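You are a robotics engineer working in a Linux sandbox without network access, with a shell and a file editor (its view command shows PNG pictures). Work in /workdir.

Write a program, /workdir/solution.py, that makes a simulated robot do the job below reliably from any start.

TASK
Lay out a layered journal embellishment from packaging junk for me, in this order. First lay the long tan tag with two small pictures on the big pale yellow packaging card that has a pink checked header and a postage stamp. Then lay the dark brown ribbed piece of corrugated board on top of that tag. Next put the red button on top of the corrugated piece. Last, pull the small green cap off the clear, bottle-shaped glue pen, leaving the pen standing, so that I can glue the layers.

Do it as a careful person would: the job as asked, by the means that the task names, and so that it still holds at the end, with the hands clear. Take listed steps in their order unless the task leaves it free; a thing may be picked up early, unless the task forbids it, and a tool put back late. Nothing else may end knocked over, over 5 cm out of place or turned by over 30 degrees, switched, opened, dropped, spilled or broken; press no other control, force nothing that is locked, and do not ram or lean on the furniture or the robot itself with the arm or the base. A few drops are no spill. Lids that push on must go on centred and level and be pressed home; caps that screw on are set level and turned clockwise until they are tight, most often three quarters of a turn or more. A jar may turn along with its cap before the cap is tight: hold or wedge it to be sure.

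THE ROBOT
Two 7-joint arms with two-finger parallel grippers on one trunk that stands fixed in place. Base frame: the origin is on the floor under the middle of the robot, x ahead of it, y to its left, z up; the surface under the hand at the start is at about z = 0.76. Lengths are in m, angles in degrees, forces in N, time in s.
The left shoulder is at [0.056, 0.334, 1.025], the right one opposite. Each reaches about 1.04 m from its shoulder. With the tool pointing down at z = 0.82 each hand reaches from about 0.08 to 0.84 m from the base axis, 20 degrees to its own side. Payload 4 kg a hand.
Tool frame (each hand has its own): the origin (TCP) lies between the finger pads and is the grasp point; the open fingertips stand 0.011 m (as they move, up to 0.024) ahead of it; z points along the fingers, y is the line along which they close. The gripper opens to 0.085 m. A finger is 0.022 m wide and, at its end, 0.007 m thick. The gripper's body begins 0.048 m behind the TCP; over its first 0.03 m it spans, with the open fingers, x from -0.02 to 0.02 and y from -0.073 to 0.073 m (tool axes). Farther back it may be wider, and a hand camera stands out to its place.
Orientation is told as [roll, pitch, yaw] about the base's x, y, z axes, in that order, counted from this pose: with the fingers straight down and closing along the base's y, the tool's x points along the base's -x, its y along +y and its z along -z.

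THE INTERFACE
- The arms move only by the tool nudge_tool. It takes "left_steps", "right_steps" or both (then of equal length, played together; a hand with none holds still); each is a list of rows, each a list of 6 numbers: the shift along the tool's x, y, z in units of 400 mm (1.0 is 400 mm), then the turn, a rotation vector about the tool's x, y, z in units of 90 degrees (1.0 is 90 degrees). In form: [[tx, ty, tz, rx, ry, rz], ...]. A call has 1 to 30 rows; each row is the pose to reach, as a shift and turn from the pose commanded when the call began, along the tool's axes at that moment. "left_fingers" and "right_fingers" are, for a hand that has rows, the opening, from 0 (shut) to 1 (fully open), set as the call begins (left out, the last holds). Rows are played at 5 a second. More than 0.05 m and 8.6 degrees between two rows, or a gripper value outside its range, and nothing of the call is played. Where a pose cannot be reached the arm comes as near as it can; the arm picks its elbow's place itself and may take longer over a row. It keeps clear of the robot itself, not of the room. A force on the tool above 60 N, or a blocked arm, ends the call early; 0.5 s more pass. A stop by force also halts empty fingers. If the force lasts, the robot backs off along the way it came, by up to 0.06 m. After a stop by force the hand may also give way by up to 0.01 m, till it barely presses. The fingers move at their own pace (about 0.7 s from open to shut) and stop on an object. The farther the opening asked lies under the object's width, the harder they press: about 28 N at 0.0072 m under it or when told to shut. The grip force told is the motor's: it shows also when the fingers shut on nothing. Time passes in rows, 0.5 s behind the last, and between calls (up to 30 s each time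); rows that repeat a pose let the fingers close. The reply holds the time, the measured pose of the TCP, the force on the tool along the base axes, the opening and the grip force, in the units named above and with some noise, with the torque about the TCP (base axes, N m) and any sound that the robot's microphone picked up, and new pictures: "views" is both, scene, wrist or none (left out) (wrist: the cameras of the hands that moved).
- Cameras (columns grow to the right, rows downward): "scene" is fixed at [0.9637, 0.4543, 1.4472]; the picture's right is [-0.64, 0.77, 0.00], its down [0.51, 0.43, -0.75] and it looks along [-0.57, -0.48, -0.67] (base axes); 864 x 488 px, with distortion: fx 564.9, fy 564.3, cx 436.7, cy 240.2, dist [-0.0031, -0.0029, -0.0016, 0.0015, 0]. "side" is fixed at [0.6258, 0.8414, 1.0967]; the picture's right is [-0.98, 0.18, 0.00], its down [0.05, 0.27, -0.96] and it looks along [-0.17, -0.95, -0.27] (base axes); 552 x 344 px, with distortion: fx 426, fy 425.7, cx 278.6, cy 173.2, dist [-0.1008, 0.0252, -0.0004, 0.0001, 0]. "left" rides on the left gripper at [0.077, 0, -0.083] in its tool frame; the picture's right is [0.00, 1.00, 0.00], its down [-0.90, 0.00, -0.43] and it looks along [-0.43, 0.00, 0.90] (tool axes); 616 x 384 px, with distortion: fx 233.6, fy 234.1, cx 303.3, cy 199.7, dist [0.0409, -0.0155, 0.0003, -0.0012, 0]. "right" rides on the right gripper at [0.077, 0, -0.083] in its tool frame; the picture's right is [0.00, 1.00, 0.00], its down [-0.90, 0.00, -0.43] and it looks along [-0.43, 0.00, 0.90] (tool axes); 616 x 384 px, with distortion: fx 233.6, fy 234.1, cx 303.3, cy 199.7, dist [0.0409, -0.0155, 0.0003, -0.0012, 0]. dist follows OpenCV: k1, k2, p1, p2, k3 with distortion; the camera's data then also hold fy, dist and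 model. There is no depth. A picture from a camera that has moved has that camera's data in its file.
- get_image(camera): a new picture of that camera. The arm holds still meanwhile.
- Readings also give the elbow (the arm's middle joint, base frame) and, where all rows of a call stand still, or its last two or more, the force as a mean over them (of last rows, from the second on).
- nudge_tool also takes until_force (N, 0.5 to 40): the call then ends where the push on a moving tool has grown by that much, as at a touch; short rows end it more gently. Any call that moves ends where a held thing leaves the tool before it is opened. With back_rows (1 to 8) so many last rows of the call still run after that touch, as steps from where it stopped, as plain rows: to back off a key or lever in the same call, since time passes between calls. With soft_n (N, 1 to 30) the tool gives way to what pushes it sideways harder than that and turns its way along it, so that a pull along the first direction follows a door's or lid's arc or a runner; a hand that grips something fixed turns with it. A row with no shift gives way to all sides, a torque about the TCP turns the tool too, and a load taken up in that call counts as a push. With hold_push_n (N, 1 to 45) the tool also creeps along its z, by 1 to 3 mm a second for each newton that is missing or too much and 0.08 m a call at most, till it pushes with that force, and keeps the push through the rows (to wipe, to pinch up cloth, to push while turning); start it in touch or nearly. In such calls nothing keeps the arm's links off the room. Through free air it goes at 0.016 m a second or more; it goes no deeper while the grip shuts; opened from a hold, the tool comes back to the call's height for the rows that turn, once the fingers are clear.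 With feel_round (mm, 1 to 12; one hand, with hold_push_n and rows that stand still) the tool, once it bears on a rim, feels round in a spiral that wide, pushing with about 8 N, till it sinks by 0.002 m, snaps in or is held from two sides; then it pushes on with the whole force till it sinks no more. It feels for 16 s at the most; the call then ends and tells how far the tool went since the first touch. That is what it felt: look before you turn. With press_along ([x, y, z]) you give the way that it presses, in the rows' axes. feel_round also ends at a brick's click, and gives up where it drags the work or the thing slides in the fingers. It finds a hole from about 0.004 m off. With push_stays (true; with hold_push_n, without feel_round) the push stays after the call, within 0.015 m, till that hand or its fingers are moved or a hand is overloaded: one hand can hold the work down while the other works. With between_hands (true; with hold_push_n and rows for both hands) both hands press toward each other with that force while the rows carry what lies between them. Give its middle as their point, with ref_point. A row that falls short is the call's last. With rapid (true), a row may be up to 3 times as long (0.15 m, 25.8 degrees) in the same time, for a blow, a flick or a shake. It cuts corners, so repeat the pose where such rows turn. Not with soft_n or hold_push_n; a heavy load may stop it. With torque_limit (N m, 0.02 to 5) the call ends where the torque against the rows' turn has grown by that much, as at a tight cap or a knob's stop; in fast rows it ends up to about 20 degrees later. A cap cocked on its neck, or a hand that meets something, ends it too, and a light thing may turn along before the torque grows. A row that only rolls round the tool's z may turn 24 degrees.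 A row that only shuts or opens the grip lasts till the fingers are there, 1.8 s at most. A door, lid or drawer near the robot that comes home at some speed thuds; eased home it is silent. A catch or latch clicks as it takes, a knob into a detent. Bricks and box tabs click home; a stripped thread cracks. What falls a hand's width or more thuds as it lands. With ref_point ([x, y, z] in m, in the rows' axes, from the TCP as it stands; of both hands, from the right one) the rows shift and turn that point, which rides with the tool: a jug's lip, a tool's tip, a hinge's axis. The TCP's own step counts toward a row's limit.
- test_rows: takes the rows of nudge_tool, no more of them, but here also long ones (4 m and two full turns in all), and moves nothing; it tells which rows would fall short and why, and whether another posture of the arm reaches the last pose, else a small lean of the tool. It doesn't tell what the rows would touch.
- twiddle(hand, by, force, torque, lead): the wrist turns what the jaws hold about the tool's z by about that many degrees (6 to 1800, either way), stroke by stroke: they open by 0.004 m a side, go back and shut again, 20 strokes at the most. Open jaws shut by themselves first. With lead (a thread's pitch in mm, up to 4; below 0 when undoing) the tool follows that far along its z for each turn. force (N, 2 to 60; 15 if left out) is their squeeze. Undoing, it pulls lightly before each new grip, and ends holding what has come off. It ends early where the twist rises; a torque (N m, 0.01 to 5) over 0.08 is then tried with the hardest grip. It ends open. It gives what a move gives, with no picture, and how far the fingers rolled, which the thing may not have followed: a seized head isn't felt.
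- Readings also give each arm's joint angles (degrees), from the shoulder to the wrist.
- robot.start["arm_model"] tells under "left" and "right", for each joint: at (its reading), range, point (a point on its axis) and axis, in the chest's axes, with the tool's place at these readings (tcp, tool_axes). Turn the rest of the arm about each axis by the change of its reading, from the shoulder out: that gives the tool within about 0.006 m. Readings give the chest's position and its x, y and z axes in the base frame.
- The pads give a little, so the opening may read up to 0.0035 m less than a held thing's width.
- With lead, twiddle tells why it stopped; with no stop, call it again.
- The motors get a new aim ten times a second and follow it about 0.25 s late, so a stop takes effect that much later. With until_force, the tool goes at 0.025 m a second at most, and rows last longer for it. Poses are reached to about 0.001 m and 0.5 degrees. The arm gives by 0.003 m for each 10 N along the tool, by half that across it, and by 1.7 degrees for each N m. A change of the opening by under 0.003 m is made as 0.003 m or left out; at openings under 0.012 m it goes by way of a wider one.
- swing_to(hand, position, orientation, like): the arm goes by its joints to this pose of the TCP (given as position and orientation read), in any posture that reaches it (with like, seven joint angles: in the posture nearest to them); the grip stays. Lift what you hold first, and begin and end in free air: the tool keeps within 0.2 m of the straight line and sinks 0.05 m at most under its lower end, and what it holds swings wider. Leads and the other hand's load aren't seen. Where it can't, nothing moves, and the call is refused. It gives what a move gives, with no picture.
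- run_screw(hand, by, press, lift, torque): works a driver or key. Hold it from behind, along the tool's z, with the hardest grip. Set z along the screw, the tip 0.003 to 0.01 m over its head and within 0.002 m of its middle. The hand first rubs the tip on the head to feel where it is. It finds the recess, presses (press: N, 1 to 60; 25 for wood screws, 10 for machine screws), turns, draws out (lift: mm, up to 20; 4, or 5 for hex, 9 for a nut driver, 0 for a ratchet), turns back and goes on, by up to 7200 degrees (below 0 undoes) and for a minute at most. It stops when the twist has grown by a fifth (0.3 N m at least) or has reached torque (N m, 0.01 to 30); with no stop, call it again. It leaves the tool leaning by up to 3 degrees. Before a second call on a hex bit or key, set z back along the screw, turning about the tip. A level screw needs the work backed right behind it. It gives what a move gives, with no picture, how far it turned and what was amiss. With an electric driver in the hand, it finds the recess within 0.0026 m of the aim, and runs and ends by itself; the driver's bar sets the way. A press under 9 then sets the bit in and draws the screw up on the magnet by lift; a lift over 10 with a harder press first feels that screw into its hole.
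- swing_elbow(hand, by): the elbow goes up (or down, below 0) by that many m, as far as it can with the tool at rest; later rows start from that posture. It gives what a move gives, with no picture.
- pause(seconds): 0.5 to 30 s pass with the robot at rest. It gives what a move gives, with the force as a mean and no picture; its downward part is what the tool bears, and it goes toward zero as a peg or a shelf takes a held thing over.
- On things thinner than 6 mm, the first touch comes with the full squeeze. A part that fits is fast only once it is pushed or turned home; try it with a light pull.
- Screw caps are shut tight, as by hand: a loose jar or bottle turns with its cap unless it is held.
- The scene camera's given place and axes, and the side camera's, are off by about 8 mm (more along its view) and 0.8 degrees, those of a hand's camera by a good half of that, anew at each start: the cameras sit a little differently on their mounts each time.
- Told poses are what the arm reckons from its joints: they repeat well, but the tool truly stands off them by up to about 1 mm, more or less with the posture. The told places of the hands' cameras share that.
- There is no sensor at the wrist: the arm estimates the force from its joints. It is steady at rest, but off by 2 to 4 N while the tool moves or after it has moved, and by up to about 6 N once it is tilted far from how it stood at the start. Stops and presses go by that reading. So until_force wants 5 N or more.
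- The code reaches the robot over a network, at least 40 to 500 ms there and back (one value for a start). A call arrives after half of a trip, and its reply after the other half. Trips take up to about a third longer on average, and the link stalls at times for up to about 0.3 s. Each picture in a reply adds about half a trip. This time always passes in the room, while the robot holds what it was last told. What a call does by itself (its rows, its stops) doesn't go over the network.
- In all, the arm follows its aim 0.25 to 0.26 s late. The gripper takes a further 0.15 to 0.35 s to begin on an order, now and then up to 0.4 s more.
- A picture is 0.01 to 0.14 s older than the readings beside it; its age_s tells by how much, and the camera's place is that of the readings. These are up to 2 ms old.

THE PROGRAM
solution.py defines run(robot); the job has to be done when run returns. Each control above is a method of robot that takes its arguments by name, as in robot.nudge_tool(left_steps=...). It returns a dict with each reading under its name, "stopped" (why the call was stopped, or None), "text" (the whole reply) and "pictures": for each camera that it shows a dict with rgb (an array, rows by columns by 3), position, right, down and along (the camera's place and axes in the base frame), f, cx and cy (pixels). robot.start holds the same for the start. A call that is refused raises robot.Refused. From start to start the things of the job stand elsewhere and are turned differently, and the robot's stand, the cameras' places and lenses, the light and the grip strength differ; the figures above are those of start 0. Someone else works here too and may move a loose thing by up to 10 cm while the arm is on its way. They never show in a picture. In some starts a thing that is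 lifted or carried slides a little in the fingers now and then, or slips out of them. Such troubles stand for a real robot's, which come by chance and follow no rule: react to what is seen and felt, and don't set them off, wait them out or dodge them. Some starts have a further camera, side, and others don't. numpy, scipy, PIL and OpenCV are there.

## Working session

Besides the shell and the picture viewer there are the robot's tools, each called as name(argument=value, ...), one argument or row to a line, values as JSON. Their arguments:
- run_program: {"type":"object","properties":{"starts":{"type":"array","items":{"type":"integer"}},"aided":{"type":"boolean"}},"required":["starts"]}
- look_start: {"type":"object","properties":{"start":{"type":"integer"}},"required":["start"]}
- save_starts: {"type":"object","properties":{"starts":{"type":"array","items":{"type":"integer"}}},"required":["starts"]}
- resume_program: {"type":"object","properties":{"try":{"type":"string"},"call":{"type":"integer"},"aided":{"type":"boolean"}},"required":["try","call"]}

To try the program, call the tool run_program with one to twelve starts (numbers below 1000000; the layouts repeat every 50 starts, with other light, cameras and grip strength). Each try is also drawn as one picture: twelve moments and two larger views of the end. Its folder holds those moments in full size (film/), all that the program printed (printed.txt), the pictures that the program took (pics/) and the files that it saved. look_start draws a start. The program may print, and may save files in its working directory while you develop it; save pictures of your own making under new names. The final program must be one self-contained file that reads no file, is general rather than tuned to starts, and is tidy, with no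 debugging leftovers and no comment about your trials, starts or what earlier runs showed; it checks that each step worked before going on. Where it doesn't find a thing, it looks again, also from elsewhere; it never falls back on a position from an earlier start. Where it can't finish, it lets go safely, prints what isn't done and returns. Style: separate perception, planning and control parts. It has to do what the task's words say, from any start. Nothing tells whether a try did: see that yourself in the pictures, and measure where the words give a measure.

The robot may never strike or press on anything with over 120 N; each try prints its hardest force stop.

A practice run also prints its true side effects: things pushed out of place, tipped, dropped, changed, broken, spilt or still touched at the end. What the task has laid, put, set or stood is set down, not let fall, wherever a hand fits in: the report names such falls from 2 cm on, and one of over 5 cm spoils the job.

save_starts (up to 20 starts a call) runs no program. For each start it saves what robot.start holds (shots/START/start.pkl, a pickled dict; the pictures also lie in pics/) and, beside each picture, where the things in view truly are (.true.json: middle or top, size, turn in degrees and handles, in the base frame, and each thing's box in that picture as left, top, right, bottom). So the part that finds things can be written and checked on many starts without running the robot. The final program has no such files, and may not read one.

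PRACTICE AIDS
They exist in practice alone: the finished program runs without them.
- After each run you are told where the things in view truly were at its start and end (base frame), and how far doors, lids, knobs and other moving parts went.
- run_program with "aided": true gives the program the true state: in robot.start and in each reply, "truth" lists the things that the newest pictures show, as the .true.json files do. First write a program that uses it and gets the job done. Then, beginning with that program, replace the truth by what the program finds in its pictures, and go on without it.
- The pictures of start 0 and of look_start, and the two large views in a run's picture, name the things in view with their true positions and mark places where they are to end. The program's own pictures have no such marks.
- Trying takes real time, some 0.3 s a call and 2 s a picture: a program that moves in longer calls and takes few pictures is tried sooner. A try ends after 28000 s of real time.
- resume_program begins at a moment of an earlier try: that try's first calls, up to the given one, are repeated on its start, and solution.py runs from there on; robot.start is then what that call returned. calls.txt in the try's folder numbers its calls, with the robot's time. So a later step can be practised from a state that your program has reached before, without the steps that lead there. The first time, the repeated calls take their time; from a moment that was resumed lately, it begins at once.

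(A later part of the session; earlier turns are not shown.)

```bash
cd /workdir; ls; ls dev; wc -l src/*; cat dev/build.sh
```

```text
__pycache__
dev
pics
runs
shots
solution.py
src
start0
base.py
build.sh
cam.py
debug.py
e1.py
e10.py
e11.py
e12.py
e13.py
e14.py
e15.py
e16.py
e17.py
e18.py
e2.py
e3.py
e4.py
e5.py
e6.py
e7.py
e8.py
e9.py
kin.py
lg.sh
lib.py
mont.py
pen.sh
push.py
sub.py
sum.sh
t_brown.py
t_cal.py
t_cal2.py
t_cal3.py
t_cap.py
t_cap2.py
t_col.py
t_exp.py
t_find.py
t_loop.py
t_plan.py
t_zoom.py
x1.py
x2.py
   72 src/a_head.py
  163 src/b_camera.py
  311 src/c_things.py
  367 src/d_planning.py
  144 src/e_control.py
  472 src/f_job.py
 1529 total
#!/bin/sh
cd /workdir; cat src/[a-z]_*.py > solution.py; [ "$1" = debug ] && cat dev/debug.py >> solution.py; python3 -m py_compile solution.py && wc -l solution.py
```

```bash
cd /workdir; cat src/a_head.py src/b_camera.py
```

```text
"""Lays a tag on a card, a piece of corrugated board on the tag and a button on the piece, then uncaps the glue pen.

Lengths are in metres, angles in degrees and forces in newtons; places are in the robot's base frame.
The parts are: geometry, perception (pictures to things), planning (things to poses), control (poses to motion)
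and the job itself.
"""
from collections import Counter, namedtuple
from contextlib import suppress
from copy import copy
from functools import cached_property
from itertools import combinations, product

import cv2
import numpy as np
from scipy.optimize import least_squares
from scipy.spatial.transform import Rotation

# ======================================================================================================================
# Geometry
# ======================================================================================================================

TABLE = 0.7603
UP = np.array([0.0, 0.0, 1.0])
TOOL_DOWN = np.diag([-1.0, 1.0, -1.0])
FULL_OPENING = 0.085
FINGER_WIDTH, FINGER_THICKNESS = 0.022, 0.007
CAMERA_ON_TOOL = np.array([0.077, 0.0, -0.083])

Pose = namedtuple("Pose", "position angles")  # of the TCP; angles are roll, pitch and yaw


class Trouble(Exception):
    """A step cannot be carried on."""


def heading(angle):
    """The level unit vector at this angle from the base's x axis."""
    return np.array([np.cos(np.radians(angle)), np.sin(np.radians(angle)), 0.0])


def bearing(vector):
    return float(np.degrees(np.arctan2(vector[1], vector[0])))


def wrap(angle, about=0.0, period=360.0):
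    """The equivalent angle that lies nearest to `about`."""
    return (angle - about + period / 2) % period - period / 2 + about


def at_height(point, z):
    return np.array([point[0], point[1], z])


def level_distance(a, b):
    return float(np.hypot(a[0] - b[0], a[1] - b[1]))


def tool_axes(angles):
    """The tool's x, y and z axes, as columns."""
    return Rotation.from_euler("xyz", angles, degrees=True).as_matrix() @ TOOL_DOWN


def shifted(pose, shift):
    return Pose(pose.position + shift, pose.angles)


def tip_length(opening):
    """How far the fingertips stand ahead of the TCP."""
    return float(np.interp(opening, [0.0, 0.0205, 0.0355, 0.0505, 0.0655, 0.0752, 0.0853],
                           [0.0241, 0.0240, 0.0229, 0.0209, 0.0175, 0.0146, 0.0108]))


# ======================================================================================================================
# Perception: cameras
# ======================================================================================================================

class View:
    """A picture of a hand's camera. `mount` corrects the camera's told place: a shift and a turn in its own axes."""

    def __init__(self, picture, hand, opening, mount):
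        self.picture, self.hand, self.opening = picture, hand, opening
        self.rgb = np.asarray(picture["rgb"], np.uint8)
        told = np.array([picture["right"], picture["down"], picture["along"]], float).T
        self.axes = told @ Rotation.from_rotvec(mount[3:], degrees=True).as_matrix()
        self.position = np.asarray(picture["position"], float) + told @ mount[:3]
        self.matrix = np.array([[picture["f"], 0, picture["cx"]],
                                [0, picture.get("fy", picture["f"]), picture["cy"]], [0, 0, 1.0]])
        self.distortion = np.asarray(picture.get("dist", np.zeros(5)), float)

    def remounted(self, mount):
        return View(self.picture, self.hand, self.opening, mount)

    def tilted(self, pivot, turn):
        """The same picture with the room turned about a point (by a rotation vector), to make a sloping thing level."""
        view, rotation = copy(self), Rotation.from_rotvec(turn, degrees=True).as_matrix()
        view.unhidden, view.table_tone = self.unhidden, self.table_tone
        view.position, view.axes = pivot + rotation @ (self.position - pivot), rotation @ self.axes
        return view

    def pixels(self, points):
        """Where these points show; those outside the lens's field get a place outside the picture."""
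        local = (np.asarray(points) - self.position) @ self.axes
        x, y = (np.clip(local[..., k] / np.maximum(local[..., 2], 1e-6), -5, 5) for k in (0, 1))
        k1, k2, p1, p2, k3 = self.distortion
        r2 = np.minimum(x * x + y * y, 3.0)
        radial = 1 + r2 * (k1 + r2 * (k2 + r2 * k3))
        bent = np.stack([x * radial + 2 * p1 * x * y + p2 * (r2 + 2 * x * x),
                         y * radial + p1 * (r2 + 2 * y * y) + 2 * p2 * x * y], -1)
        return bent * np.diag(self.matrix)[:2] + self.matrix[:2, 2]

    def rays(self, pixels):
        flat = cv2.undistortPoints(np.asarray(pixels, float).reshape(-1, 1, 2), self.matrix, self.distortion)[:, 0]
        rays = np.c_[flat, np.ones(len(flat))] @ self.axes.T
        return rays / np.linalg.norm(rays, axis=1, keepdims=True)

    def on_plane(self, pixels, z):
        rays = self.rays(pixels)
        return self.position + rays * ((z - self.position[2]) / rays[:, 2:])

    @cached_property
    def unhidden(self):
        """The pixels that the hand's own fingers leave free."""
        free = np.zeros(self.rgb.shape[:2], np.uint8)
        free[3:-3, 3:-3] = 1
        inner, tip = self.opening / 2 - 0.002, tip_length(self.opening) + 0.002
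        finger = [(0.013, inner, tip), (0.013, inner + 0.013, tip), (0.013, inner, -0.035), (0.016, inner + 0.024, -0.03)]
        links = [(0.02, inner + 0.002, -0.025), (0.02, inner + 0.032, -0.025), (0.02, 0.012, -0.055), (0.02, 0.076, -0.055)]
        for solid, side in product((finger, links), (-1, 1)):
            corners = np.array([(face * x, side * y, z) for x, y, z in solid for face in (-1, 1)])
            outline = self.pixels(self.hand.position + corners @ tool_axes(self.hand.angles).T)
            cv2.fillConvexPoly(free, cv2.convexHull(np.int32(outline)), 0)
        return free

    @cached_property
    def table_tone(self):
        """Redness, yellowness and brightness of the pale table top in this picture's light."""
        pixels = np.argwhere(self.unhidden)[::7, ::-1]
        rgb = cv2.blur(self.rgb, (3, 3))[pixels[:, 1], pixels[:, 0]]
        tone, (x, y, _) = tones(rgb), self.on_plane(pixels, TABLE).T
        pale = (np.abs(tone[:, 0] - 0.09) < 0.12) & (np.abs(tone[:, 1] - 0.08) < 0.1) & (tone[:, 2] > 4.3)
        on_table = pale & (self.rays(pixels)[:, 2] < 0) & (0.4 < x) & (x < 1.0) & (np.abs(y) < 0.7)
        pale = on_table if on_table.sum() > 400 else pale
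        for chosen in (pale & (rgb.max(axis=1) < 250), pale):
            if chosen.sum() > 200:
                return np.array([*np.median(tone[chosen, :2], axis=0), np.median(tone[pale, 2])])
        return np.median(tone, axis=0)


def tones(rgb):
    """Redness, yellowness and brightness on a log scale, on which a change of light only adds a constant."""
    red, green, blue = np.moveaxis(np.log(np.asarray(rgb, np.float32) + 4), -1, 0)
    return np.stack([red - green, green - blue, green], -1)


class Plan:
    """A view redrawn from straight above, for things that lie at height z. Rows run along x, columns along y."""

    def __init__(self, view, centre, reach, z=TABLE, cell=0.001):
        self.view, self.z, self.cell = view, z, cell
        self.origin = np.asarray(centre[:2], float) - reach
        size = np.int32(np.round(2 * np.broadcast_to(reach, 2) / cell)) + 1
        self.points = self.places(np.stack(np.meshgrid(np.arange(size[1]), np.arange(size[0])), -1))
        source = view.pixels(self.points).astype(np.float32)
        self.rgb = cv2.remap(cv2.GaussianBlur(view.rgb, (0, 0), 0.7), source, None, cv2.INTER_LINEAR)
        self.seen = cv2.remap(view.unhidden, source, None, cv2.INTER_NEAREST) > 0

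    def places(self, cells):
        """The points of cells given as (column, row)."""
        flat = self.origin + np.asarray(cells, float)[..., ::-1] * self.cell
        return np.concatenate([flat, np.full(flat.shape[:-1] + (1,), self.z)], -1)

    def sample(self, layer, points):
        """A layer's values at a table of points; zero outside the plan."""
        cells = ((points[..., :2] - self.origin) / self.cell)[..., ::-1]
        return cv2.remap(layer.astype(np.float32), cells.astype(np.float32), None, cv2.INTER_LINEAR)

    @cached_property
    def colour(self):
        """How much redder, yellower and darker each cell is than the table would be there, shadows allowed for."""
        red, yellow, light = np.moveaxis(tones(self.rgb) - self.view.table_tone, -1, 0).astype(np.float32)
        red = np.where(self.rgb[..., 0] > 251, np.maximum(red, 0), red)
        yellow = np.where(self.rgb[..., 1] > 251, np.maximum(yellow + 0.04, 0), yellow)
        ground = np.float32(self.seen & (np.abs(red) < 0.045) & (np.abs(yellow - 0.09) < 0.14) & (light > -0.6))
        spread = 0.015 / self.cell
        lit = cv2.GaussianBlur(ground * (light - 0.45 * yellow), (0, 0), spread)
        return red, yellow, lit / (cv2.GaussianBlur(ground, (0, 0), spread) + 0.002) - light


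def grain(plan):
    """The fine pattern of a plan, freed of shading and contrast."""
    grey = cv2.GaussianBlur(np.log(plan.rgb.mean(axis=2) + 8), (0, 0), 1.0)
    fine = grey - cv2.GaussianBlur(grey, (0, 0), 6)
    spread = np.sqrt(cv2.GaussianBlur(fine * fine, (0, 0), 8)) + 0.01
    return np.clip(128 + 50 * fine / spread, 0, 255).astype(np.uint8)


def shared_spots(first, second):
    """The pixels of two plans' views that show the same spots."""
    both = cv2.erode(np.uint8(first.seen & second.seen), np.ones((51, 51), np.uint8))
    a, b = grain(first), grain(second)
    spots = cv2.goodFeaturesToTrack(a, 300, 0.03, 10, mask=both, blockSize=11)
    if spots is None:
        return [], []
    there, found, _ = cv2.calcOpticalFlowPyrLK(a, b, spots, None, winSize=(31, 31), maxLevel=2)
    back, _, _ = cv2.calcOpticalFlowPyrLK(b, a, there, None, winSize=(31, 31), maxLevel=2)
    good = (found[:, 0] > 0) & (np.linalg.norm(back - spots, axis=2)[:, 0] < 0.3)
    good &= np.linalg.norm(there - spots, axis=2)[:, 0] < 30
    return first.view.pixels(first.places(spots[good, 0])), second.view.pixels(second.places(there[good, 0]))


def fit_mount(views, centre):
    """The camera's offset from its told place that makes these views of the table agree, and how many spots do."""
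    usual = np.array([0.004] * 3 + [0.5] * 3)

    def gaps(trial):
        return np.concatenate([a.remounted(trial).on_plane(p, TABLE) - b.remounted(trial).on_plane(q, TABLE)
                               for a, b, p, q in pairs])[:, :2]

    def cost(scaled, tolerance):
        errors = gaps(scaled * usual) / tolerance
        squares = np.sum(errors ** 2, axis=1, keepdims=True) + 1e-9
        return np.r_[(errors * np.sqrt(np.log1p(squares) / squares)).ravel(), 2 * scaled]

    mount = np.zeros(6)
    for tolerances in ((0.003, 0.001), (0.001,), (0.0005,)):
        plans = [Plan(view.remounted(mount), centre, 0.22) for view in views]
        pairs = [(a.view, b.view, *shared_spots(a, b)) for a, b in combinations(plans, 2)]
        pairs = [pair for pair in pairs if len(pair[2])]
        if not pairs:
            return mount, 0
        for tolerance in tolerances:
            mount = least_squares(cost, mount / usual, args=(tolerance,), xtol=1e-3).x * usual
    return mount, int(np.sum(np.linalg.norm(gaps(mount), axis=1) < 0.001))
```

```bash
cd /workdir; cat src/c_things.py
```

```text
# ======================================================================================================================
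# Perception: things
# ======================================================================================================================

def ramp(value, low, high):
    """-1 at `low`, rising to 1 at `high`."""
    return np.clip(2 * (value - low) / (high - low) - 1, -1, 1)


def is_red(red, yellow, dark):
    return np.minimum.reduce([ramp(red, 0.2, 0.42), ramp(yellow, -0.1, 0.0), ramp(dark, 1.9, 1.5)])


def is_brown(red, yellow, dark):
    return np.minimum.reduce([ramp(dark, 0.32, 0.5), ramp(yellow, 0.06, 0.16), ramp(red, 0.28, 0.2)])


def is_tan(red, yellow, dark):
    """Dark cells count neither way, since the piece and the button may lie on the tag."""
    tan = np.minimum.reduce([ramp(red + yellow + 0.3 * dark, 0.21, 0.35), ramp(red, 0.24, 0.17), ramp(red, -0.05, 0.02)])
    return tan * (1 - ramp(dark, 0.5, 0.7)) / 2


def is_yellow(red, yellow, dark):
    """Warmer cells count neither way, since the other layers may lie on the card."""
    pale = np.minimum(ramp(yellow, 0.05, 0.14), ramp(red, -0.12, -0.06))
    return pale * (1 - ramp(red + 0.3 * dark, 0.05, 0.12)) / 2


def is_green(red, yellow, dark):
    return np.minimum(ramp(red, -0.2, -0.4), ramp(yellow, -0.04, 0.04))


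def box(x_from, x_to, y_from, y_to):
    return np.array([(x_from, y_from), (x_to, y_from), (x_to, y_to), (x_from, y_to)])


def disc(radius):
    return radius * np.array([heading(angle)[:2] for angle in range(0, 360, 30)])


# A flat thing: its outline about its middle (anticlockwise), the patches in it that have other colours, its thickness,
# the test for its colour, how much its face must show that colour and its surroundings must not, and its possible turns.
Shape = namedtuple("Shape", "name outline patches thickness colour least_shown least_contrast turns")

TAG_HALF_LENGTH, TAG_HALF_WIDTH = 0.071, 0.0312
CARD_HALF_LENGTH, CARD_HALF_WIDTH = 0.095, 0.0625  # of the yellow part
TAG = Shape("tag", box(-TAG_HALF_LENGTH, TAG_HALF_LENGTH, -TAG_HALF_WIDTH, TAG_HALF_WIDTH),
            [box(-0.02, 0.016, -0.023, 0.012), box(0.026, 0.07, -0.023, 0.012), box(0.036, 0.07, 0.012, 0.029)],
            0.001, is_tan, 0.35, 0.45, range(0, 360, 6))
CARD = Shape("card", box(-CARD_HALF_LENGTH, CARD_HALF_LENGTH, -CARD_HALF_WIDTH, CARD_HALF_WIDTH), [],
             0.002, is_yellow, 0.4, 0.45, range(-90, 90, 4))
PIECE = Shape("corrugated piece", np.array([(-0.041, -0.0237), (0.0495, -0.009), (0.052, 0.0088), (-0.034, 0.0228)]), [],
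              0.0025, is_brown, 0.6, 0.6, range(0, 360, 8))
BUTTON = Shape("red button", disc(0.008), [], 0.0025, is_red, 0.7, 0.75, [0])
CAP = Shape("cap", disc(0.0055), [], 0.0065, is_green, 0.7, 0.5, [0])  # once it is on the table, standing or lying
LOWER_LAYERS = {CARD.name: [], TAG.name: [CARD], PIECE.name: [CARD, TAG], BUTTON.name: [CARD, TAG, PIECE],
                CAP.name: [CARD, TAG, PIECE]}
CAP_HALF_LENGTH, CAP_HEIGHT = 0.0095, 0.111  # the height is that of its middle while it is on the pen
CAP_PROFILE = [(-1, 0.0068), (-0.2, 0.0064), (0.3, 0.0053), (0.75, 0.0035), (1, 0.0015)]  # radii from base to tip


class Place(namedtuple("Place", "centre angle")):
    """Where a flat thing lies: its middle, at the height of what bears it, and the direction of its x axis."""

    def carry(self, points):
        """Points of the thing's own frame in the base frame."""
        return self.centre + points[..., :1] * heading(self.angle) + points[..., 1:2] * heading(self.angle + 90)

    def local(self, point):
        return np.array([(point - self.centre) @ heading(self.angle + turn) for turn in (0, 90)])


class Upright(Place):
    """Where the cap stands on its base."""


def beyond(shape, place, points):
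    """How far points lie outside a flat thing's outline; below zero inside it."""
    corners = place.carry(shape.outline)[:, :2]
    sides = np.roll(corners, -1, axis=0) - corners
    normals = sides[:, ::-1] * (1, -1) / np.linalg.norm(sides, axis=1, keepdims=True)
    return np.sum((points[..., None, :2] - corners) * normals, axis=-1).max(axis=-1)


def stencils(shape, angle, cell):
    """Masks of the thing's plain face, of its patches and of a band round it, as they lie in a plan."""
    band = int(round(0.01 / cell))
    radius = int(np.linalg.norm(shape.outline, axis=1).max() / cell) + band + 2

    def drawn(polygons):
        mask = np.zeros((2 * radius + 1,) * 2, np.uint8)
        for polygon in polygons:
            corners = Place(np.zeros(3), angle).carry(polygon)[:, 1::-1] / cell + radius
            cv2.fillPoly(mask, [np.int32(np.round(corners * 16))], 1, shift=4)
        return mask

    whole, patches = drawn([shape.outline]), drawn(shape.patches)
    gap = cv2.distanceTransform(1 - whole, cv2.DIST_L2, 3)
    return np.float32(cv2.erode(whole, None) > patches), np.float32(patches), np.float32((gap > 0.002 / cell - 0.1) & (gap <= band))


def match_shape(plan, shape, edge, reach, least_seen):
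    """The place within reach of the plan's middle that agrees best with the thing's form and colour, and how well; or None."""
    away = np.abs(plan.points - plan.points.mean(axis=(0, 1))).max(axis=2)
    usable = plan.seen & (plan.points[..., 0] > edge + 0.001)
    fit, seen = np.float32(shape.colour(*plan.colour) * usable), np.float32(usable)
    best, cell, angle = 0.0, None, None
    for turn in shape.turns:
        face, patches, band = stencils(shape, turn, plan.cell)
        weights = face / face.sum() - 0.7 * band / band.sum() - 0.2 * patches / max(patches.sum(), 1)
        scores = cv2.filter2D(fit, -1, weights, borderType=cv2.BORDER_CONSTANT)
        scores -= 0.35 * cv2.filter2D(seen, -1, np.abs(weights), borderType=cv2.BORDER_CONSTANT)
        _, score, _, peak = cv2.minMaxLoc(scores, np.uint8(away < reach + 0.02))
        if score > best:
            best, cell, angle = score, peak, turn
    if cell is None or away[cell[::-1]] > reach:
        return None
    face, _, band = stencils(shape, angle, plan.cell)
    size = len(face)
    fit, seen, on_table = (np.pad(layer, size // 2)[cell[1]:cell[1] + size, cell[0]:cell[0] + size]
                           for layer in (fit, seen, np.float32(plan.points[..., 0] > edge)))
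    face_seen, band_seen = np.sum(face * seen), np.sum(band * seen)
    if face_seen < max(least_seen * np.sum(face * on_table), 0.3 * face.sum()):
        return None
    if band_seen < 0.8 * least_seen * np.sum(band * on_table) or np.sum(band * fit) > -shape.least_contrast * band_seen:
        return None
    agreeing, against = np.sum(face * np.maximum(fit, 0)), np.sum(face * np.maximum(-fit, 0))
    if agreeing < shape.least_shown * face_seen or against > 0.2 * agreeing:
        return None
    return best, Place(at_height(plan.places(cell), plan.z - shape.thickness), float(angle))


def fit_outline(view, shape, place, edge):
    """Moves a rough place till the thing's outline lies on the edges that the view shows."""
    plan = Plan(view, place.centre, np.linalg.norm(shape.outline, axis=1).max() + 0.02, place.centre[2] + shape.thickness)
    ends = np.roll(shape.outline, -1, axis=0)
    spots, normals = [], []
    for start, end in zip(shape.outline, ends):
        length = np.linalg.norm(end - start)
        parts = int(np.ceil(length / 0.004))
        spots += [start + (end - start) * (k + 0.5) / parts for k in range(parts)]
        normals += [np.array([end[1] - start[1], start[0] - end[0]]) / length] * parts
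    spots, normals = np.array(spots), np.array(normals)
    ink = tones(cv2.GaussianBlur(plan.rgb.astype(np.float32), (0, 0), 0.8)) @ (1, 1, -1)
    usable = plan.seen & (plan.points[..., 0] > edge + 0.001)
    levers = np.c_[normals, spots[:, 0] * normals[:, 1] - spots[:, 1] * normals[:, 0]]
    for span in (0.006, 0.004, 0.003):
        offsets = np.arange(-span, span + 1e-6, 0.00025)
        probes = place.carry(spots[:, None] + offsets[:, None] * normals[:, None])
        drop = -np.gradient(plan.sample(ink, probes), axis=1) * 4
        drop *= plan.sample(usable, probes).min(axis=1, keepdims=True) > 0.99
        peak = drop.max(axis=1, keepdims=True)
        crest = np.maximum(drop - 0.7 * peak, 0) + 1e-9
        shifts = crest @ offsets / crest.sum(axis=1)
        trust = np.clip(peak[:, 0] / 0.04, 0, 1) ** 2
        step = np.zeros(3)
        for _ in range(6):
            weights = trust / (1 + ((levers @ step - shifts) / 0.001) ** 2)
            step = np.linalg.solve(levers.T * weights @ levers + np.diag([0.1, 0.1, 1e-4]), levers.T @ (weights * shifts))
        place = Place(place.carry(step[:2]), place.angle + np.degrees(step[2]))
    return place


def middle_and_area(polygon):
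    moments = cv2.moments(polygon)
    return np.array([moments["m10"], moments["m01"]], np.float32) / moments["m00"], moments["m00"]


def fit_cap(view, rough):
    """The place that gives the cap its silhouette: it stands, or lies with its tip in the direction of the angle."""
    plan = Plan(view, rough.centre, 0.018, rough.centre[2] + CAP.thickness, 0.0004)
    solid = np.array([(*spot, along * CAP_HALF_LENGTH) for along, radius in CAP_PROFILE for spot in disc(radius)])

    def hull(points):
        return cv2.convexHull(np.float32((points - rough.centre)[:, :2] * 1000))[:, 0]

    outline = hull(plan.points[is_green(*plan.colour) > 0])
    middle, area = middle_and_area(outline)
    fits = []
    for kind, angle in [(Upright, 0)] + [(Place, angle) for angle in range(0, 360, 5)]:
        axes = np.eye(3) if kind is Upright else np.array([heading(angle + 90), UP, heading(angle)])
        points = rough.centre + (CAP_HALF_LENGTH if kind is Upright else CAP.thickness) * UP + solid @ axes
        model = hull(view.on_plane(view.pixels(points), plan.z))
        model_middle, model_area = middle_and_area(model)
        model = np.float32((model - model_middle) * np.sqrt(area / model_area))
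        overlap, _ = cv2.intersectConvexConvex(outline - middle, model)
        fits.append((overlap, kind(rough.centre + at_height(middle - model_middle, 0) / 1000, angle)))
    return max(fits, key=lambda fit: fit[0])[1]


def find_flat(views, shape, edge, near=None, reach=0.27, least_seen=0.85):
    """Where the thing lies within `reach` of a point, or else of the cameras; None if no view shows enough of it."""
    size = np.linalg.norm(shape.outline, axis=1).max()
    cell = float(np.interp(size, [0.01, 0.05, 0.11], [0.0013, 0.002, 0.004]))
    matches = []
    for view in views:
        centre = at_height(view.position, TABLE) if near is None else near
        plan = Plan(view, centre, reach + size + 0.01, centre[2] + shape.thickness, cell)
        matches += [(*match, view) for match in [match_shape(plan, shape, edge, reach, least_seen)] if match]
    if not matches:
        return None
    _, rough, view = max(matches, key=lambda match: match[0])
    return fit_cap(view, rough) if shape is CAP else fit_outline(view, shape, rough, edge)


def find_tag_slide(view, end, direction, slope, edge):
    """How far the held tag's middle is from where it would be if it sloped down from `end` in this direction, as far as seen."""
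    middle = end + TAG_HALF_LENGTH * heading(direction)
    place = find_flat([view.tilted(end, -slope * heading(direction + 90))], TAG, edge, middle, 0.04, 0.4)
    return place.centre - middle if place else np.zeros(3)


def find_table_edge(views):
    """The x of the table's near edge, which runs along y: there the pale top ends and the floor shows."""
    steps = 0
    for view in views:
        plan = Plan(view, (0.35, view.position[1]), np.array([0.2, 0.3]))
        red, yellow, dark = plan.colour
        bare = np.minimum(ramp(np.abs(red) + np.abs(yellow), 0.3, 0.06), ramp(dark, 0.9, 0.2))
        steps = steps + np.sum((bare[3:] - bare[:-3]) * (plan.seen[3:] & plan.seen[:-3]), axis=1)
    if steps.max() < 150:
        return None
    return float(plan.origin[0] + plan.cell * (1.5 + np.average(np.arange(len(steps)),
                                                                 weights=np.maximum(steps - 0.7 * steps.max(), 0))))


class TableMap:
    """Which parts of the table have been seen bare."""
    CENTRE, REACH, CELL = np.array([0.55, 0.0]), np.array([0.4, 0.7]), 0.002

    def __init__(self, edge):
        self.edge, self.origin = edge, self.CENTRE - self.REACH
        self.bare = np.zeros(np.int32(np.round(2 * self.REACH / self.CELL)) + 1, np.uint8)

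    def update(self, view):
        plan = Plan(view, self.CENTRE, self.REACH, cell=self.CELL)
        red, yellow, dark = (cv2.medianBlur(layer.astype(np.float32), 3) for layer in plan.colour)
        steep = np.linalg.norm(plan.points - view.position, axis=2) < 2 * (view.position[2] - TABLE)
        fresh = plan.seen & steep
        self.bare[fresh] = ((np.abs(red) < 0.1) & (np.abs(yellow) < 0.1) & (dark < 0.4))[fresh]

    def bare_without(self, things):
        """The parts that would be bare without these things, given as (shape, place) pairs."""
        bare = self.bare.copy()
        for shape, place in things:
            corners = np.int32(np.round((place.carry(shape.outline)[:, 1::-1] - self.origin[::-1]) / self.CELL))
            cv2.fillPoly(bare, [corners], 1)
            cv2.polylines(bare, [corners], True, 1, 6)
        return bare

    def take_away(self, shape, place):
        self.bare = self.bare_without([(shape, place)])

    def clearance(self, without=()):
        """A function that gives the distance from points to the nearest thing other than these."""
        free = self.bare_without(without)
        rim = int((self.edge + 0.004 - self.origin[0]) / self.CELL)
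        free[:rim] = 1
        gaps = cv2.distanceTransform(free, cv2.DIST_L2, 5) * self.CELL

        def gap_at(points):
            cells = np.int32((points[..., :2] - self.origin) / self.CELL + 0.5)
            return gaps[np.clip(cells[..., 0], 0, gaps.shape[0] - 1), np.clip(cells[..., 1], 0, gaps.shape[1] - 1)]

        return gap_at


def green_spots(view):
    """The bright green patches in a view, each as its ray and its apparent width in radians."""
    red, yellow, light = np.moveaxis(tones(cv2.GaussianBlur(view.rgb, (0, 0), 0.7)) - view.table_tone, -1, 0)
    green = np.uint8((red < -0.38) & (yellow > 0.06) & (light > -1.1)) & view.unhidden
    _, labels, stats, middles = cv2.connectedComponentsWithStats(cv2.morphologyEx(green, cv2.MORPH_CLOSE, None))
    spots = []
    for label, (stat, middle) in enumerate(zip(stats, middles)):
        if label and stat[cv2.CC_STAT_AREA] >= 25 and np.percentile(light[labels == label], 75) > -0.75:
            ray = view.rays(middle)[0]
            spots.append((ray, np.sqrt(stat[cv2.CC_STAT_AREA] * (ray @ view.axes[:, 2]) ** 3) / view.matrix[0, 0]))
    return spots


def find_cap(views):
    """The middle of the green cap on the standing pen, from the two views that fix it best; or None."""
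    best, cap = 0.0, None
    sights = [(view.position, *spot) for view in views for spot in green_spots(view)]
    for pair in combinations(sights, 2):
        spread = np.linalg.norm(np.cross(pair[0][1], pair[1][1]))
        if spread < 0.18 or np.linalg.norm(pair[0][0] - pair[1][0]) < 0.04:
            continue
        across = [np.eye(3) - np.outer(ray, ray) for _, ray, _ in pair]
        point = np.linalg.solve(sum(across), sum(m @ origin for m, (origin, _, _) in zip(across, pair)))
        miss = np.linalg.norm(across[0] @ (point - pair[0][0]))
        sized = all(0.009 < width * (point - origin) @ ray < 0.021 for origin, ray, width in pair)
        if sized and miss < 0.004 and abs(point[2] - TABLE - CAP_HEIGHT) < 0.015 and spread / (miss + 0.002) > best:
            best, cap = spread / (miss + 0.002), at_height(point, TABLE + CAP_HEIGHT)
    return cap


def shows_green_at(view, point):
    offset = point - view.position
    return any(np.linalg.norm(np.cross(ray, offset)) < 0.008 for ray, _ in green_spots(view))


def likeness(first, second, foot, top):
    """How alike two views from about one place show an upright thing between these points, from -1 to 1."""
    across = heading(bearing(foot - first.position) + 90) * np.linspace(-0.022, 0.022, 44)[:, None]
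    points = np.linspace(foot, top, 100)[:, None] + across
    a, b = (cv2.remap(view.rgb, view.pixels(points).astype(np.float32), None, cv2.INTER_AREA) for view in (first, second))
    return float(cv2.matchTemplate(b, a[4:-4, 6:-6], cv2.TM_CCOEFF_NORMED).max())
```

```bash
cd /workdir; cat src/d_planning.py
```

```text
# ======================================================================================================================
# Planning
# ======================================================================================================================

SIGN = {"left": 1, "right": -1}
WRIST_LENGTH, LONGEST_REACH, SHORTEST_REACH = 0.31, 0.72, 0.27  # the reaches are from shoulder to wrist
WIDEST_TURN = 150  # of the hand about the vertical, either way from the middle of the last joint's range


def shoulder(side):
    return np.array([0.056, 0.334 * SIGN[side], 1.025])


def in_reach(side, pose):
    wrist = pose.position - WRIST_LENGTH * tool_axes(pose.angles)[:, 2]
    return SHORTEST_REACH < np.linalg.norm(wrist - shoulder(side)) < LONGEST_REACH


def easiest_yaw(side, points):
    """The yaw at which the last joint is in the middle of its range: the camera is on the far side of the hand."""
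    away = np.asarray(points)[..., :2] - shoulder(side)[:2]
    return np.degrees(np.arctan2(away[..., 1], away[..., 0])) + 180 * SIGN[side]


def downward_pose(side, target, yaw, tool_point):
    """Puts a point of the tool frame on the target, leaning only as the reach demands and best with both fingers level."""
    easiest = easiest_yaw(side, target)
    yaw = np.clip(wrap(yaw, easiest), easiest - WIDEST_TURN, easiest + WIDEST_TURN)
    pitch, roll, _ = heading(yaw - easiest)
    for lean in [(0, k * np.sign(pitch)) for k in range(13)] + [(k * roll, k * pitch) for k in range(32)]:
        angles = np.array([*lean, yaw])
        pose = Pose(target - tool_axes(angles) @ tool_point, angles)
        if in_reach(side, pose):
            return pose
    raise Trouble(f"the {side} hand cannot reach {np.round(target, 2)}")


def tips_pose(side, target, yaw, opening):
    return downward_pose(side, target, yaw, UP * tip_length(opening))


def look_pose(side, target, yaw, height):
    """Has the target in the part of the picture that the fingers leave free, from a camera that high over it."""
    return downward_pose(side, at_height(target, TABLE), yaw, CAMERA_ON_TOOL + height * np.array([-0.14, 0, 1]))


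def reaches_upright(side, points):
    distance = np.linalg.norm(np.asarray(points)[..., :2] - shoulder(side)[:2], axis=-1)
    return (distance > SHORTEST_REACH + 0.01) & (distance < LONGEST_REACH - 0.01)


def nearest_side(point):
    return "left" if point[1] > 0.05 else "right"


# ---- Sliding the tag: it is too thin to pinch off the table, so it is pushed till one end stands over the edge. ----

# `course` holds the tag's x, y and the direction of the push, step by step; `to_follow` counts the strokes after this.
Stroke = namedtuple("Stroke", "side course lead opening to_follow")
# The side pushed, how far the fingers' middle is behind the tag's, their opening, the turn per metre and the most steps.
Push = namedtuple("Push", "quarter_turns lead opening bend steps")

PUSHES = [Push(turns, TAG_HALF_WIDTH + FINGER_WIDTH / 2, 0.066, bend, steps)
          for turns in (1, 3) for bend, steps in ((0, 30), (-380, 30), (380, 30), (-750, 20), (750, 20))]
END_PUSH = Push(0, TAG_HALF_LENGTH + FINGER_WIDTH / 2, 0.044, 0, 16)
PUSHES += [END_PUSH, END_PUSH._replace(quarter_turns=2)]
# Where there is no room beside the tag the fingers press on its face, which it follows only in part.
DRAGS = [Push(turns, 0.0, 0.066, 0, 7) for turns in (1, 3)] + [Push(turns, -0.05, 0.026, 0, 7) for turns in (0, 2)]
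# The room kept round the tag, how far in from the table's edge the fingers stay, and the pushes to choose from.
Care = namedtuple("Care", "margin outermost pushes")
CARES = [Care(0.018, 0.008, PUSHES), Care(0.008, 0.0, PUSHES), Care(0.008, 0.004, PUSHES + DRAGS)]
PUSH_STEP, RUN_UP = 0.006, 0.006
FREE_STRIP = 0.255  # along the table's edge; farther in, the fingers would drag papers that hardly show
GRIP_OFFSET, DEEPEST_GRIP, SHALLOWEST_GRIP = 0.012, 0.02, 0.014  # aside of the tag's axis, and in from its end


def level(angles):
    return np.stack([np.cos(np.radians(angles)), np.sin(np.radians(angles))], -1)


def overhang_depth(tag, edge):
    """How far the lower finger can go in under the tag's near end before it meets the table's edge."""
    angle = np.radians(wrap(tag.angle, 0, 180))
    beyond = edge - 0.002 - tag.centre[0] + (GRIP_OFFSET - FINGER_WIDTH / 2) * abs(np.sin(angle))
    return TAG_HALF_LENGTH + beyond / max(np.cos(angle), 0.1)


def ready_to_grip(tag, edge):
    """The right hand comes from beyond the edge and at a slant, which keeps its wrist clear of the trunk."""
    direction = wrap(tag.angle, 0, 180)
    end = tag.centre - TAG_HALF_LENGTH * heading(direction)
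    return -60 < direction < -41 and end[0] > 0.267 and -0.33 < tag.centre[1] < -0.11 \
        and overhang_depth(tag, edge) > SHALLOWEST_GRIP


def at_the_edge(states, edge, _):
    """The tag's places that a push aims for: well inside what is ready to grip, and safe from tipping over the edge."""
    inside, angle = states[..., 0] - edge, wrap(states[..., 2], 0, 180)
    return (np.abs(inside - 0.026) < 0.004) & (np.abs(angle + 49) < 3.5) & (np.abs(states[..., 1] + 0.22) < 0.085)


def on_the_way(states, edge, tag):
    """The places to make do with while the edge is too many strokes away: nearer to the open part of the table."""
    middle = np.array([edge + 0.13, -0.15])
    return np.linalg.norm(states[..., :2] - middle, axis=-1) < level_distance(tag.centre, middle) - 0.04


def courses(states, push):
    """Where the tag goes from each state (x, y, angle) under this push, step by step."""
    directions = states[:, 2:] + 90 * push.quarter_turns + push.bend * PUSH_STEP * np.arange(push.steps + 1)
    moves = np.cumsum(PUSH_STEP * level((directions[:, 1:] + directions[:, :-1]) / 2), axis=1)
    places = states[:, None, :2] + np.pad(moves, ((0, 0), (1, 0), (0, 0)))
    return np.concatenate([places, directions[..., None]], -1)


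def tag_gap(course, push, gap_at):
    """The tag's distance from other things all along courses."""
    along, across = (level(course[..., 2] - 90 * push.quarter_turns + turn) for turn in (0, 90))
    spots = [(x, y) for x in np.linspace(-1, 1, 7) for y in (-1, 1)] + [(x, y) for x in (-1, 1) for y in (-0.33, 0.33)]
    return np.minimum.reduce([gap_at(course[..., :2] + x * TAG_HALF_LENGTH * along + y * TAG_HALF_WIDTH * across)
                              for x, y in spots])


def possible_steps(course, push, edge, gap_at, care):
    """For each hand, a mask of the steps through which it can follow the courses."""
    ahead, aside = level(course[..., 2]), level(course[..., 2] + 90) * (push.opening + FINGER_THICKNESS) / 2
    hand, gap = course[..., :2] - push.lead * ahead, tag_gap(course, push, gap_at)
    free = gap > np.minimum(care.margin, gap[:, :1] - 0.002)
    free &= course[..., 0] > np.minimum(edge + 0.021, course[:, :1, 0] - 1e-4)
    for back in (0, RUN_UP + 0.008):
        fingers = np.array([hand + aside, hand - aside]) - back * ahead
        outer, inner = fingers[..., 0].min(axis=0) - edge, fingers[..., 0].max(axis=0) - edge
        free &= gap_at(fingers).min(axis=0) > care.margin / 2 + 0.008
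        free &= (outer > care.outermost) & (inner > 0.004) & (inner < FREE_STRIP + 0.012 * (push in DRAGS))
    for side in ("right", "left"):
        easiest = easiest_yaw(side, hand)
        middle = course[:, push.steps // 3, 2:]
        yaw = course[..., 2] - middle + wrap(middle, easiest[:, :1], 180)
        able = free & reaches_upright(side, hand) & (np.abs(yaw - easiest) < WIDEST_TURN)
        yield side, np.logical_and.accumulate(able & (SIGN[side] * hand[..., 1] > -0.16), axis=1)


def search_strokes(tag, edge, gap_at, care, most, aim):
    """The first of the fewest strokes that bring the tag past the other things to what is aimed for; or None."""
    states, costs, firsts = np.array([[*tag.centre[:2], tag.angle]]), np.zeros(1), None
    strokes, visited = [], np.zeros(0, int)
    for made in range(most):
        reached = []
        for push in care.pushes:
            course = courses(states, push)
            taken = np.zeros(course.shape[:2], bool)
            taken[:, 0] = True
            for side, able in possible_steps(course, push, edge, gap_at, care):
                rows, steps = np.nonzero(able & ~taken)
                taken |= able
                first = len(strokes) + np.arange(len(steps)) if firsts is None else firsts[rows]
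                if firsts is None:
                    strokes += [Stroke(side, course[0, :step + 1], push.lead, push.opening, 0) for step in steps]
                cost = costs[rows] + 3 * abs(push.lead - 0.042) + 0.2 * (side == "left") + steps * PUSH_STEP * (2 + abs(push.bend) / 300)
                reached.append((course[rows, steps] - (0, 0, 90 * push.quarter_turns), cost, first))
        states, costs, firsts = (np.concatenate(part) for part in zip(*reached))
        done = aim(states, edge, tag)
        if done.any():
            return strokes[firsts[done][np.argmin(costs[done])]]._replace(to_follow=made)
        order = np.argsort(costs)
        order = order[states[order, 0] > min(edge + 0.035, tag.centre[0])]
        cells = (np.round(states[order] % (9, 9, 180) / (0.012, 0.02, 8)) @ (100000, 100, 1)).astype(int)
        cells, unique = np.unique(cells, return_index=True)
        keep = order[unique[~np.isin(cells, visited)]]
        states, costs, firsts, visited = states[keep], costs[keep], firsts[keep], np.union1d(visited, cells)
    return None


def plan_push(tag, edge, gap_at, last):
    """The next stroke on the tag's way to the edge, or None; a plan once begun may use up some of its room."""
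    choices = [(care, last.to_follow, at_the_edge) for care in CARES[:2] if last]
    choices += [(care, 5, at_the_edge) for care in CARES] + [(care, 3, on_the_way) for care in CARES[1:]]
    strokes = (search_strokes(tag, edge, gap_at, *choice) for choice in choices)
    return next((stroke for stroke in strokes if stroke), None)


def inward_stroke(tag, card):
    """For a tag with only its far end on the card, a push along itself till the fingers are at the card; or None."""
    direction = wrap(tag.angle, card.angle, 180)
    middles, half = tag.centre + PUSH_STEP * np.arange(30)[:, None] * heading(direction), TAG_HALF_LENGTH * heading(direction)
    middles = middles[np.logical_and.accumulate(beyond(CARD, card, middles - half) > 0.004)]
    if len(middles) < 2 or beyond(CARD, card, tag.centre + half) > -0.003 or not lies_on(TAG, middles[-1], card, AMPLE):
        return None
    return Stroke("left", np.c_[middles[:, :2], np.full(len(middles), direction)], END_PUSH.lead, END_PUSH.opening, 0)


def stroke_poses(stroke, tag):
    """The hand's poses for a stroke, fitted to where the tag now is, with the fingertips at the table's height."""
    start = stroke.course[0]
    turn = wrap(tag.angle - start[2], 0, 90)
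    middles = Place(at_height(tag.centre, TABLE), turn).carry(stroke.course[:, :2] - start[:2])
    directions = stroke.course[:, 2] + turn
    hands = [middles[0] - (stroke.lead + RUN_UP) * heading(directions[0])]
    hands += [middle - stroke.lead * heading(direction) for middle, direction in zip(middles, directions)]
    halfway = directions[len(directions) // 2]
    yaws = np.r_[directions[0], directions] - halfway + wrap(halfway, easiest_yaw(stroke.side, hands[0]), 180)
    return [Pose(hand + UP * tip_length(stroke.opening), np.array([0, 0, yaw])) for hand, yaw in zip(hands, yaws)]


# ---- Holding the tag by its faces: the right hand points along it and a little down, one finger above the other. ----

TAG_SLOPE, TAG_DROOP, RELEASE_SLOPE = 20, 3, 40


def tag_grip_pose(end, direction, slope, depth):
    """The pose in which the fingers reach `depth` past the tag's near end, whose middle is at `end`."""
    angles = np.array([slope - 90, 0, direction + 90])
    along = tool_axes(angles)[:, 2]
    return Pose(end - GRIP_OFFSET * heading(direction + 90) + (depth - tip_length(0.002)) * along, angles)


def held_end(pose, depth):
    """The middle of the tag's near end and the direction of its far one, for a hand that holds it in this pose."""
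    direction = pose.angles[2] - 90
    return pose.position - tag_grip_pose(np.zeros(3), direction, TAG_SLOPE, depth).position, direction


def near_end(far_end, direction, rise):
    """The middle of the tag's near end when that is `rise` higher than the far one."""
    return far_end - np.sqrt((2 * TAG_HALF_LENGTH) ** 2 - rise ** 2) * heading(direction) + rise * UP


def raised_tag_pose(far_end, direction, depth, slope=TAG_SLOPE):
    rise = 2 * TAG_HALF_LENGTH * np.sin(np.radians(slope))
    return tag_grip_pose(near_end(far_end, direction, rise), direction, TAG_SLOPE, depth)


def tag_lowering_poses(far_end, direction, depth, opening):
    """With the far end at rest, the lower finger brings the near end down as far as the hand fits under it."""
    highest = 2 * TAG_HALF_LENGTH * np.sin(np.radians(TAG_SLOPE)) - opening / 2
    lowest = 0.002 + FINGER_THICKNESS * np.cos(np.radians(RELEASE_SLOPE)) + depth * np.sin(np.radians(RELEASE_SLOPE))
    poses = []
    for slope, rise in np.linspace((TAG_SLOPE, highest), (RELEASE_SLOPE, lowest), 12):
        pose = tag_grip_pose(near_end(far_end, direction, rise), direction, slope, depth)
        poses.append(shifted(pose, np.cross(tool_axes(pose.angles)[:, 2], heading(direction + 90)) * opening / 2))
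    return poses


def tag_landing(card):
    """Where the tag's far end goes on the card, short of the stamp, and the direction from which it is laid."""
    direction = np.clip(wrap(card.angle, 0, 180), -25, 30)
    return card.centre + (TAG_HALF_LENGTH - 0.004) * heading(direction) + CARD.thickness * UP, direction


# ---- Pinching the piece and the button from above. ----

# The opening to come down with, the thing's width between the fingers, the opening asked to hold it,
# how much narrower it gets per length along its x axis, and how far off its middle it may be taken.
Pinch = namedtuple("Pinch", "opening width squeeze taper offset")
PINCHES = {PIECE.name: Pinch(0.052, 0.037, 0.033, 0.32, 0.015), BUTTON.name: Pinch(0.034, 0.016, 0.009, 0, 0.0045),
           CAP.name: Pinch(0.029, 0.013, 0.004, 0, 0)}


def pinch_pose(side, shape, place, edge, gap_at, layers, tried):
    """The pinch with most room for the fingers: across a long thing, from any side round the button.

    The fingers must get as low as the thing's underside and no lower. So they keep clear of each of the layers, given
    as (shape, place), unless it bears the thing where they grip and at least one of them comes down on it.
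    The pinch that is preferred changes with the number of those tried before.
    """
    pinch, easiest = PINCHES[shape.name], easiest_yaw(side, place.centre)
    yaws = easiest + np.arange(-90, 91, 10) if shape is BUTTON else wrap(place.angle, easiest, 180)
    yaws, offsets = (grid.ravel() for grid in np.meshgrid(yaws, np.linspace(-pinch.offset, pinch.offset, 7)))
    middles = place.centre[:2] + offsets[:, None] * level(yaws)
    landing, gripping = (np.array([middles + x * FINGER_WIDTH / 2 * level(yaws) + y * span / 2 * level(yaws + 90)
                                   for x in (-1, 0, 1) for y in (-1, 1)])
                         for span in (pinch.opening + FINGER_THICKNESS, pinch.width))
    rooms = [gap_at(landing).min(axis=0), 0.016 + landing[..., 0].min(axis=0) - edge]
    for layer in layers:
        lands, grips = beyond(*layer, landing).min(axis=0), beyond(*layer, gripping)
        bears = grips.max(axis=0) if shape is PIECE else beyond(*layer, place.centre)
        rooms.append(0.015 + 2 * np.maximum(np.minimum(lands, grips.min(axis=0)), -np.maximum(lands, bears)))
    whim = np.sin(2.4 * tried)
    costs = 1e-4 * np.abs(yaws - easiest - 90 * whim) + 0.6 * np.abs(offsets - 0.01 * whim * (shape is PIECE))
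    best = np.argmax(np.minimum(np.min(rooms, axis=0), 0.022) - costs)
    return tips_pose(side, at_height(middles[best], place.centre[2]), yaws[best], pinch.opening)


def feeling_depth(point):
    """How far under a point the fingers may feel for the ground. A press on the card rocks the papers under the pen."""
    return 0.0 if point[2] > TABLE else 0.005


def free_spot(edge, gap_at, near, room, sides):
    """The bare place on the table nearest to `near` that has this much room and that these hands reach."""
    spots = np.stack(np.meshgrid(edge + np.arange(0.07, 0.25, 0.01), np.arange(-0.3, 0.4, 0.01)), -1).reshape(-1, 2)
    fit = np.logical_and.reduce([gap_at(spots) > room] + [reaches_upright(side, spots) for side in sides])
    if not fit.any():
        raise Trouble("the table has no free place")
    return at_height(spots[fit][np.argmin(np.linalg.norm(spots[fit] - near[:2], axis=1))], TABLE)


# How far a layer's middle may be from that of the one under it, along and across; and a factor that still has it well borne.
LEEWAYS, AMPLE = {TAG.name: (0.035, 0.025), PIECE.name: (0.022, 0.012), BUTTON.name: (0.015, 0.007)}, 1.6


def lies_on(shape, middle, support, factor=1.0):
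    return bool(np.all(np.abs(support.local(middle)) < factor * np.array(LEEWAYS[shape.name])))


# ---- The pen: the right hand holds its body from one side and the left hand takes the cap from above the other. ----

HEEL = np.array([-FINGER_WIDTH / 2, 0, tip_length(PINCHES[CAP.name].opening)])  # the fingertips' corner away from the camera


def slanted_pose(side, target, directions, slope, tool_point):
    """Puts a point of the tool frame on the target, camera up, pointing in the first direction that is in reach."""
    for direction in directions:
        angles = np.array([0, 90 - slope, direction + 180 * SIGN[side]])
        pose = Pose(target - tool_axes(angles) @ tool_point, angles)
        if in_reach(side, pose):
            return pose
    raise Trouble(f"the {side} hand cannot reach {np.round(target, 2)}")


def pen_hold_pose(cap):
    """The fingers take the flatter sides above the belly, where a pull neither turns the pen nor draws it out."""
    return slanted_pose("right", cap - 0.03 * UP, (64, 55, 45, 35), 20, 0.005 * UP)


def cap_grip_pose(cap):
    """The fingers reach down to the cap's base, since higher up it tapers."""
    return slanted_pose("left", cap - CAP_HALF_LENGTH * UP, (-55, -45, -35), 45, HEEL)


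def backed_off(pose, distance, rise=0.0):
    """The same pose, this far back along the tool and this much higher."""
    return shifted(pose, rise * UP - distance * tool_axes(pose.angles)[:, 2])


# ---- A fallen cap is brought into the open, turned to lie along the right hand, and tilted up onto its base. ----

RIGHTING_DIRECTION, RIGHTING_SLOPES = 88, (104, 22)


def in_the_open(cap, pen):
    return pen[0] - cap.centre[0] > 0.15


def fetching_directions(cap, pen):
    """The directions for a slanted pinch of the cap that have the pen ahead of the fingertips or well aside."""
    offsets = {turn: Place(cap.centre, turn).local(pen) for turn in (-10, 20, -35, 45, -60, 70)}
    return [turn for turn, (ahead, aside) in offsets.items() if ahead > 0.027 or abs(aside) > 0.1]


def fetching_pose(side, cap, direction):
    return slanted_pose(side, cap.centre - 0.003 * heading(direction), [direction], 45, HEEL)


def ready_to_right(cap, spot):
    return level_distance(cap.centre, spot) < 0.04 and abs(wrap(cap.angle - RIGHTING_DIRECTION)) < 25


def righting_pose(cap, slope):
    """The hand round the lying cap with its heel just past the base, the fingers' lowest corner on the table."""
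    if abs(wrap(cap.angle - RIGHTING_DIRECTION)) > 40:
        raise Trouble("the cap has turned away")
    heel = cap.centre - (CAP_HALF_LENGTH + 0.001) * heading(cap.angle)
    heel = heel + FINGER_WIDTH * max(0.0, -np.cos(np.radians(slope))) * UP
    return slanted_pose("right", heel, [cap.angle], slope, HEEL)
```

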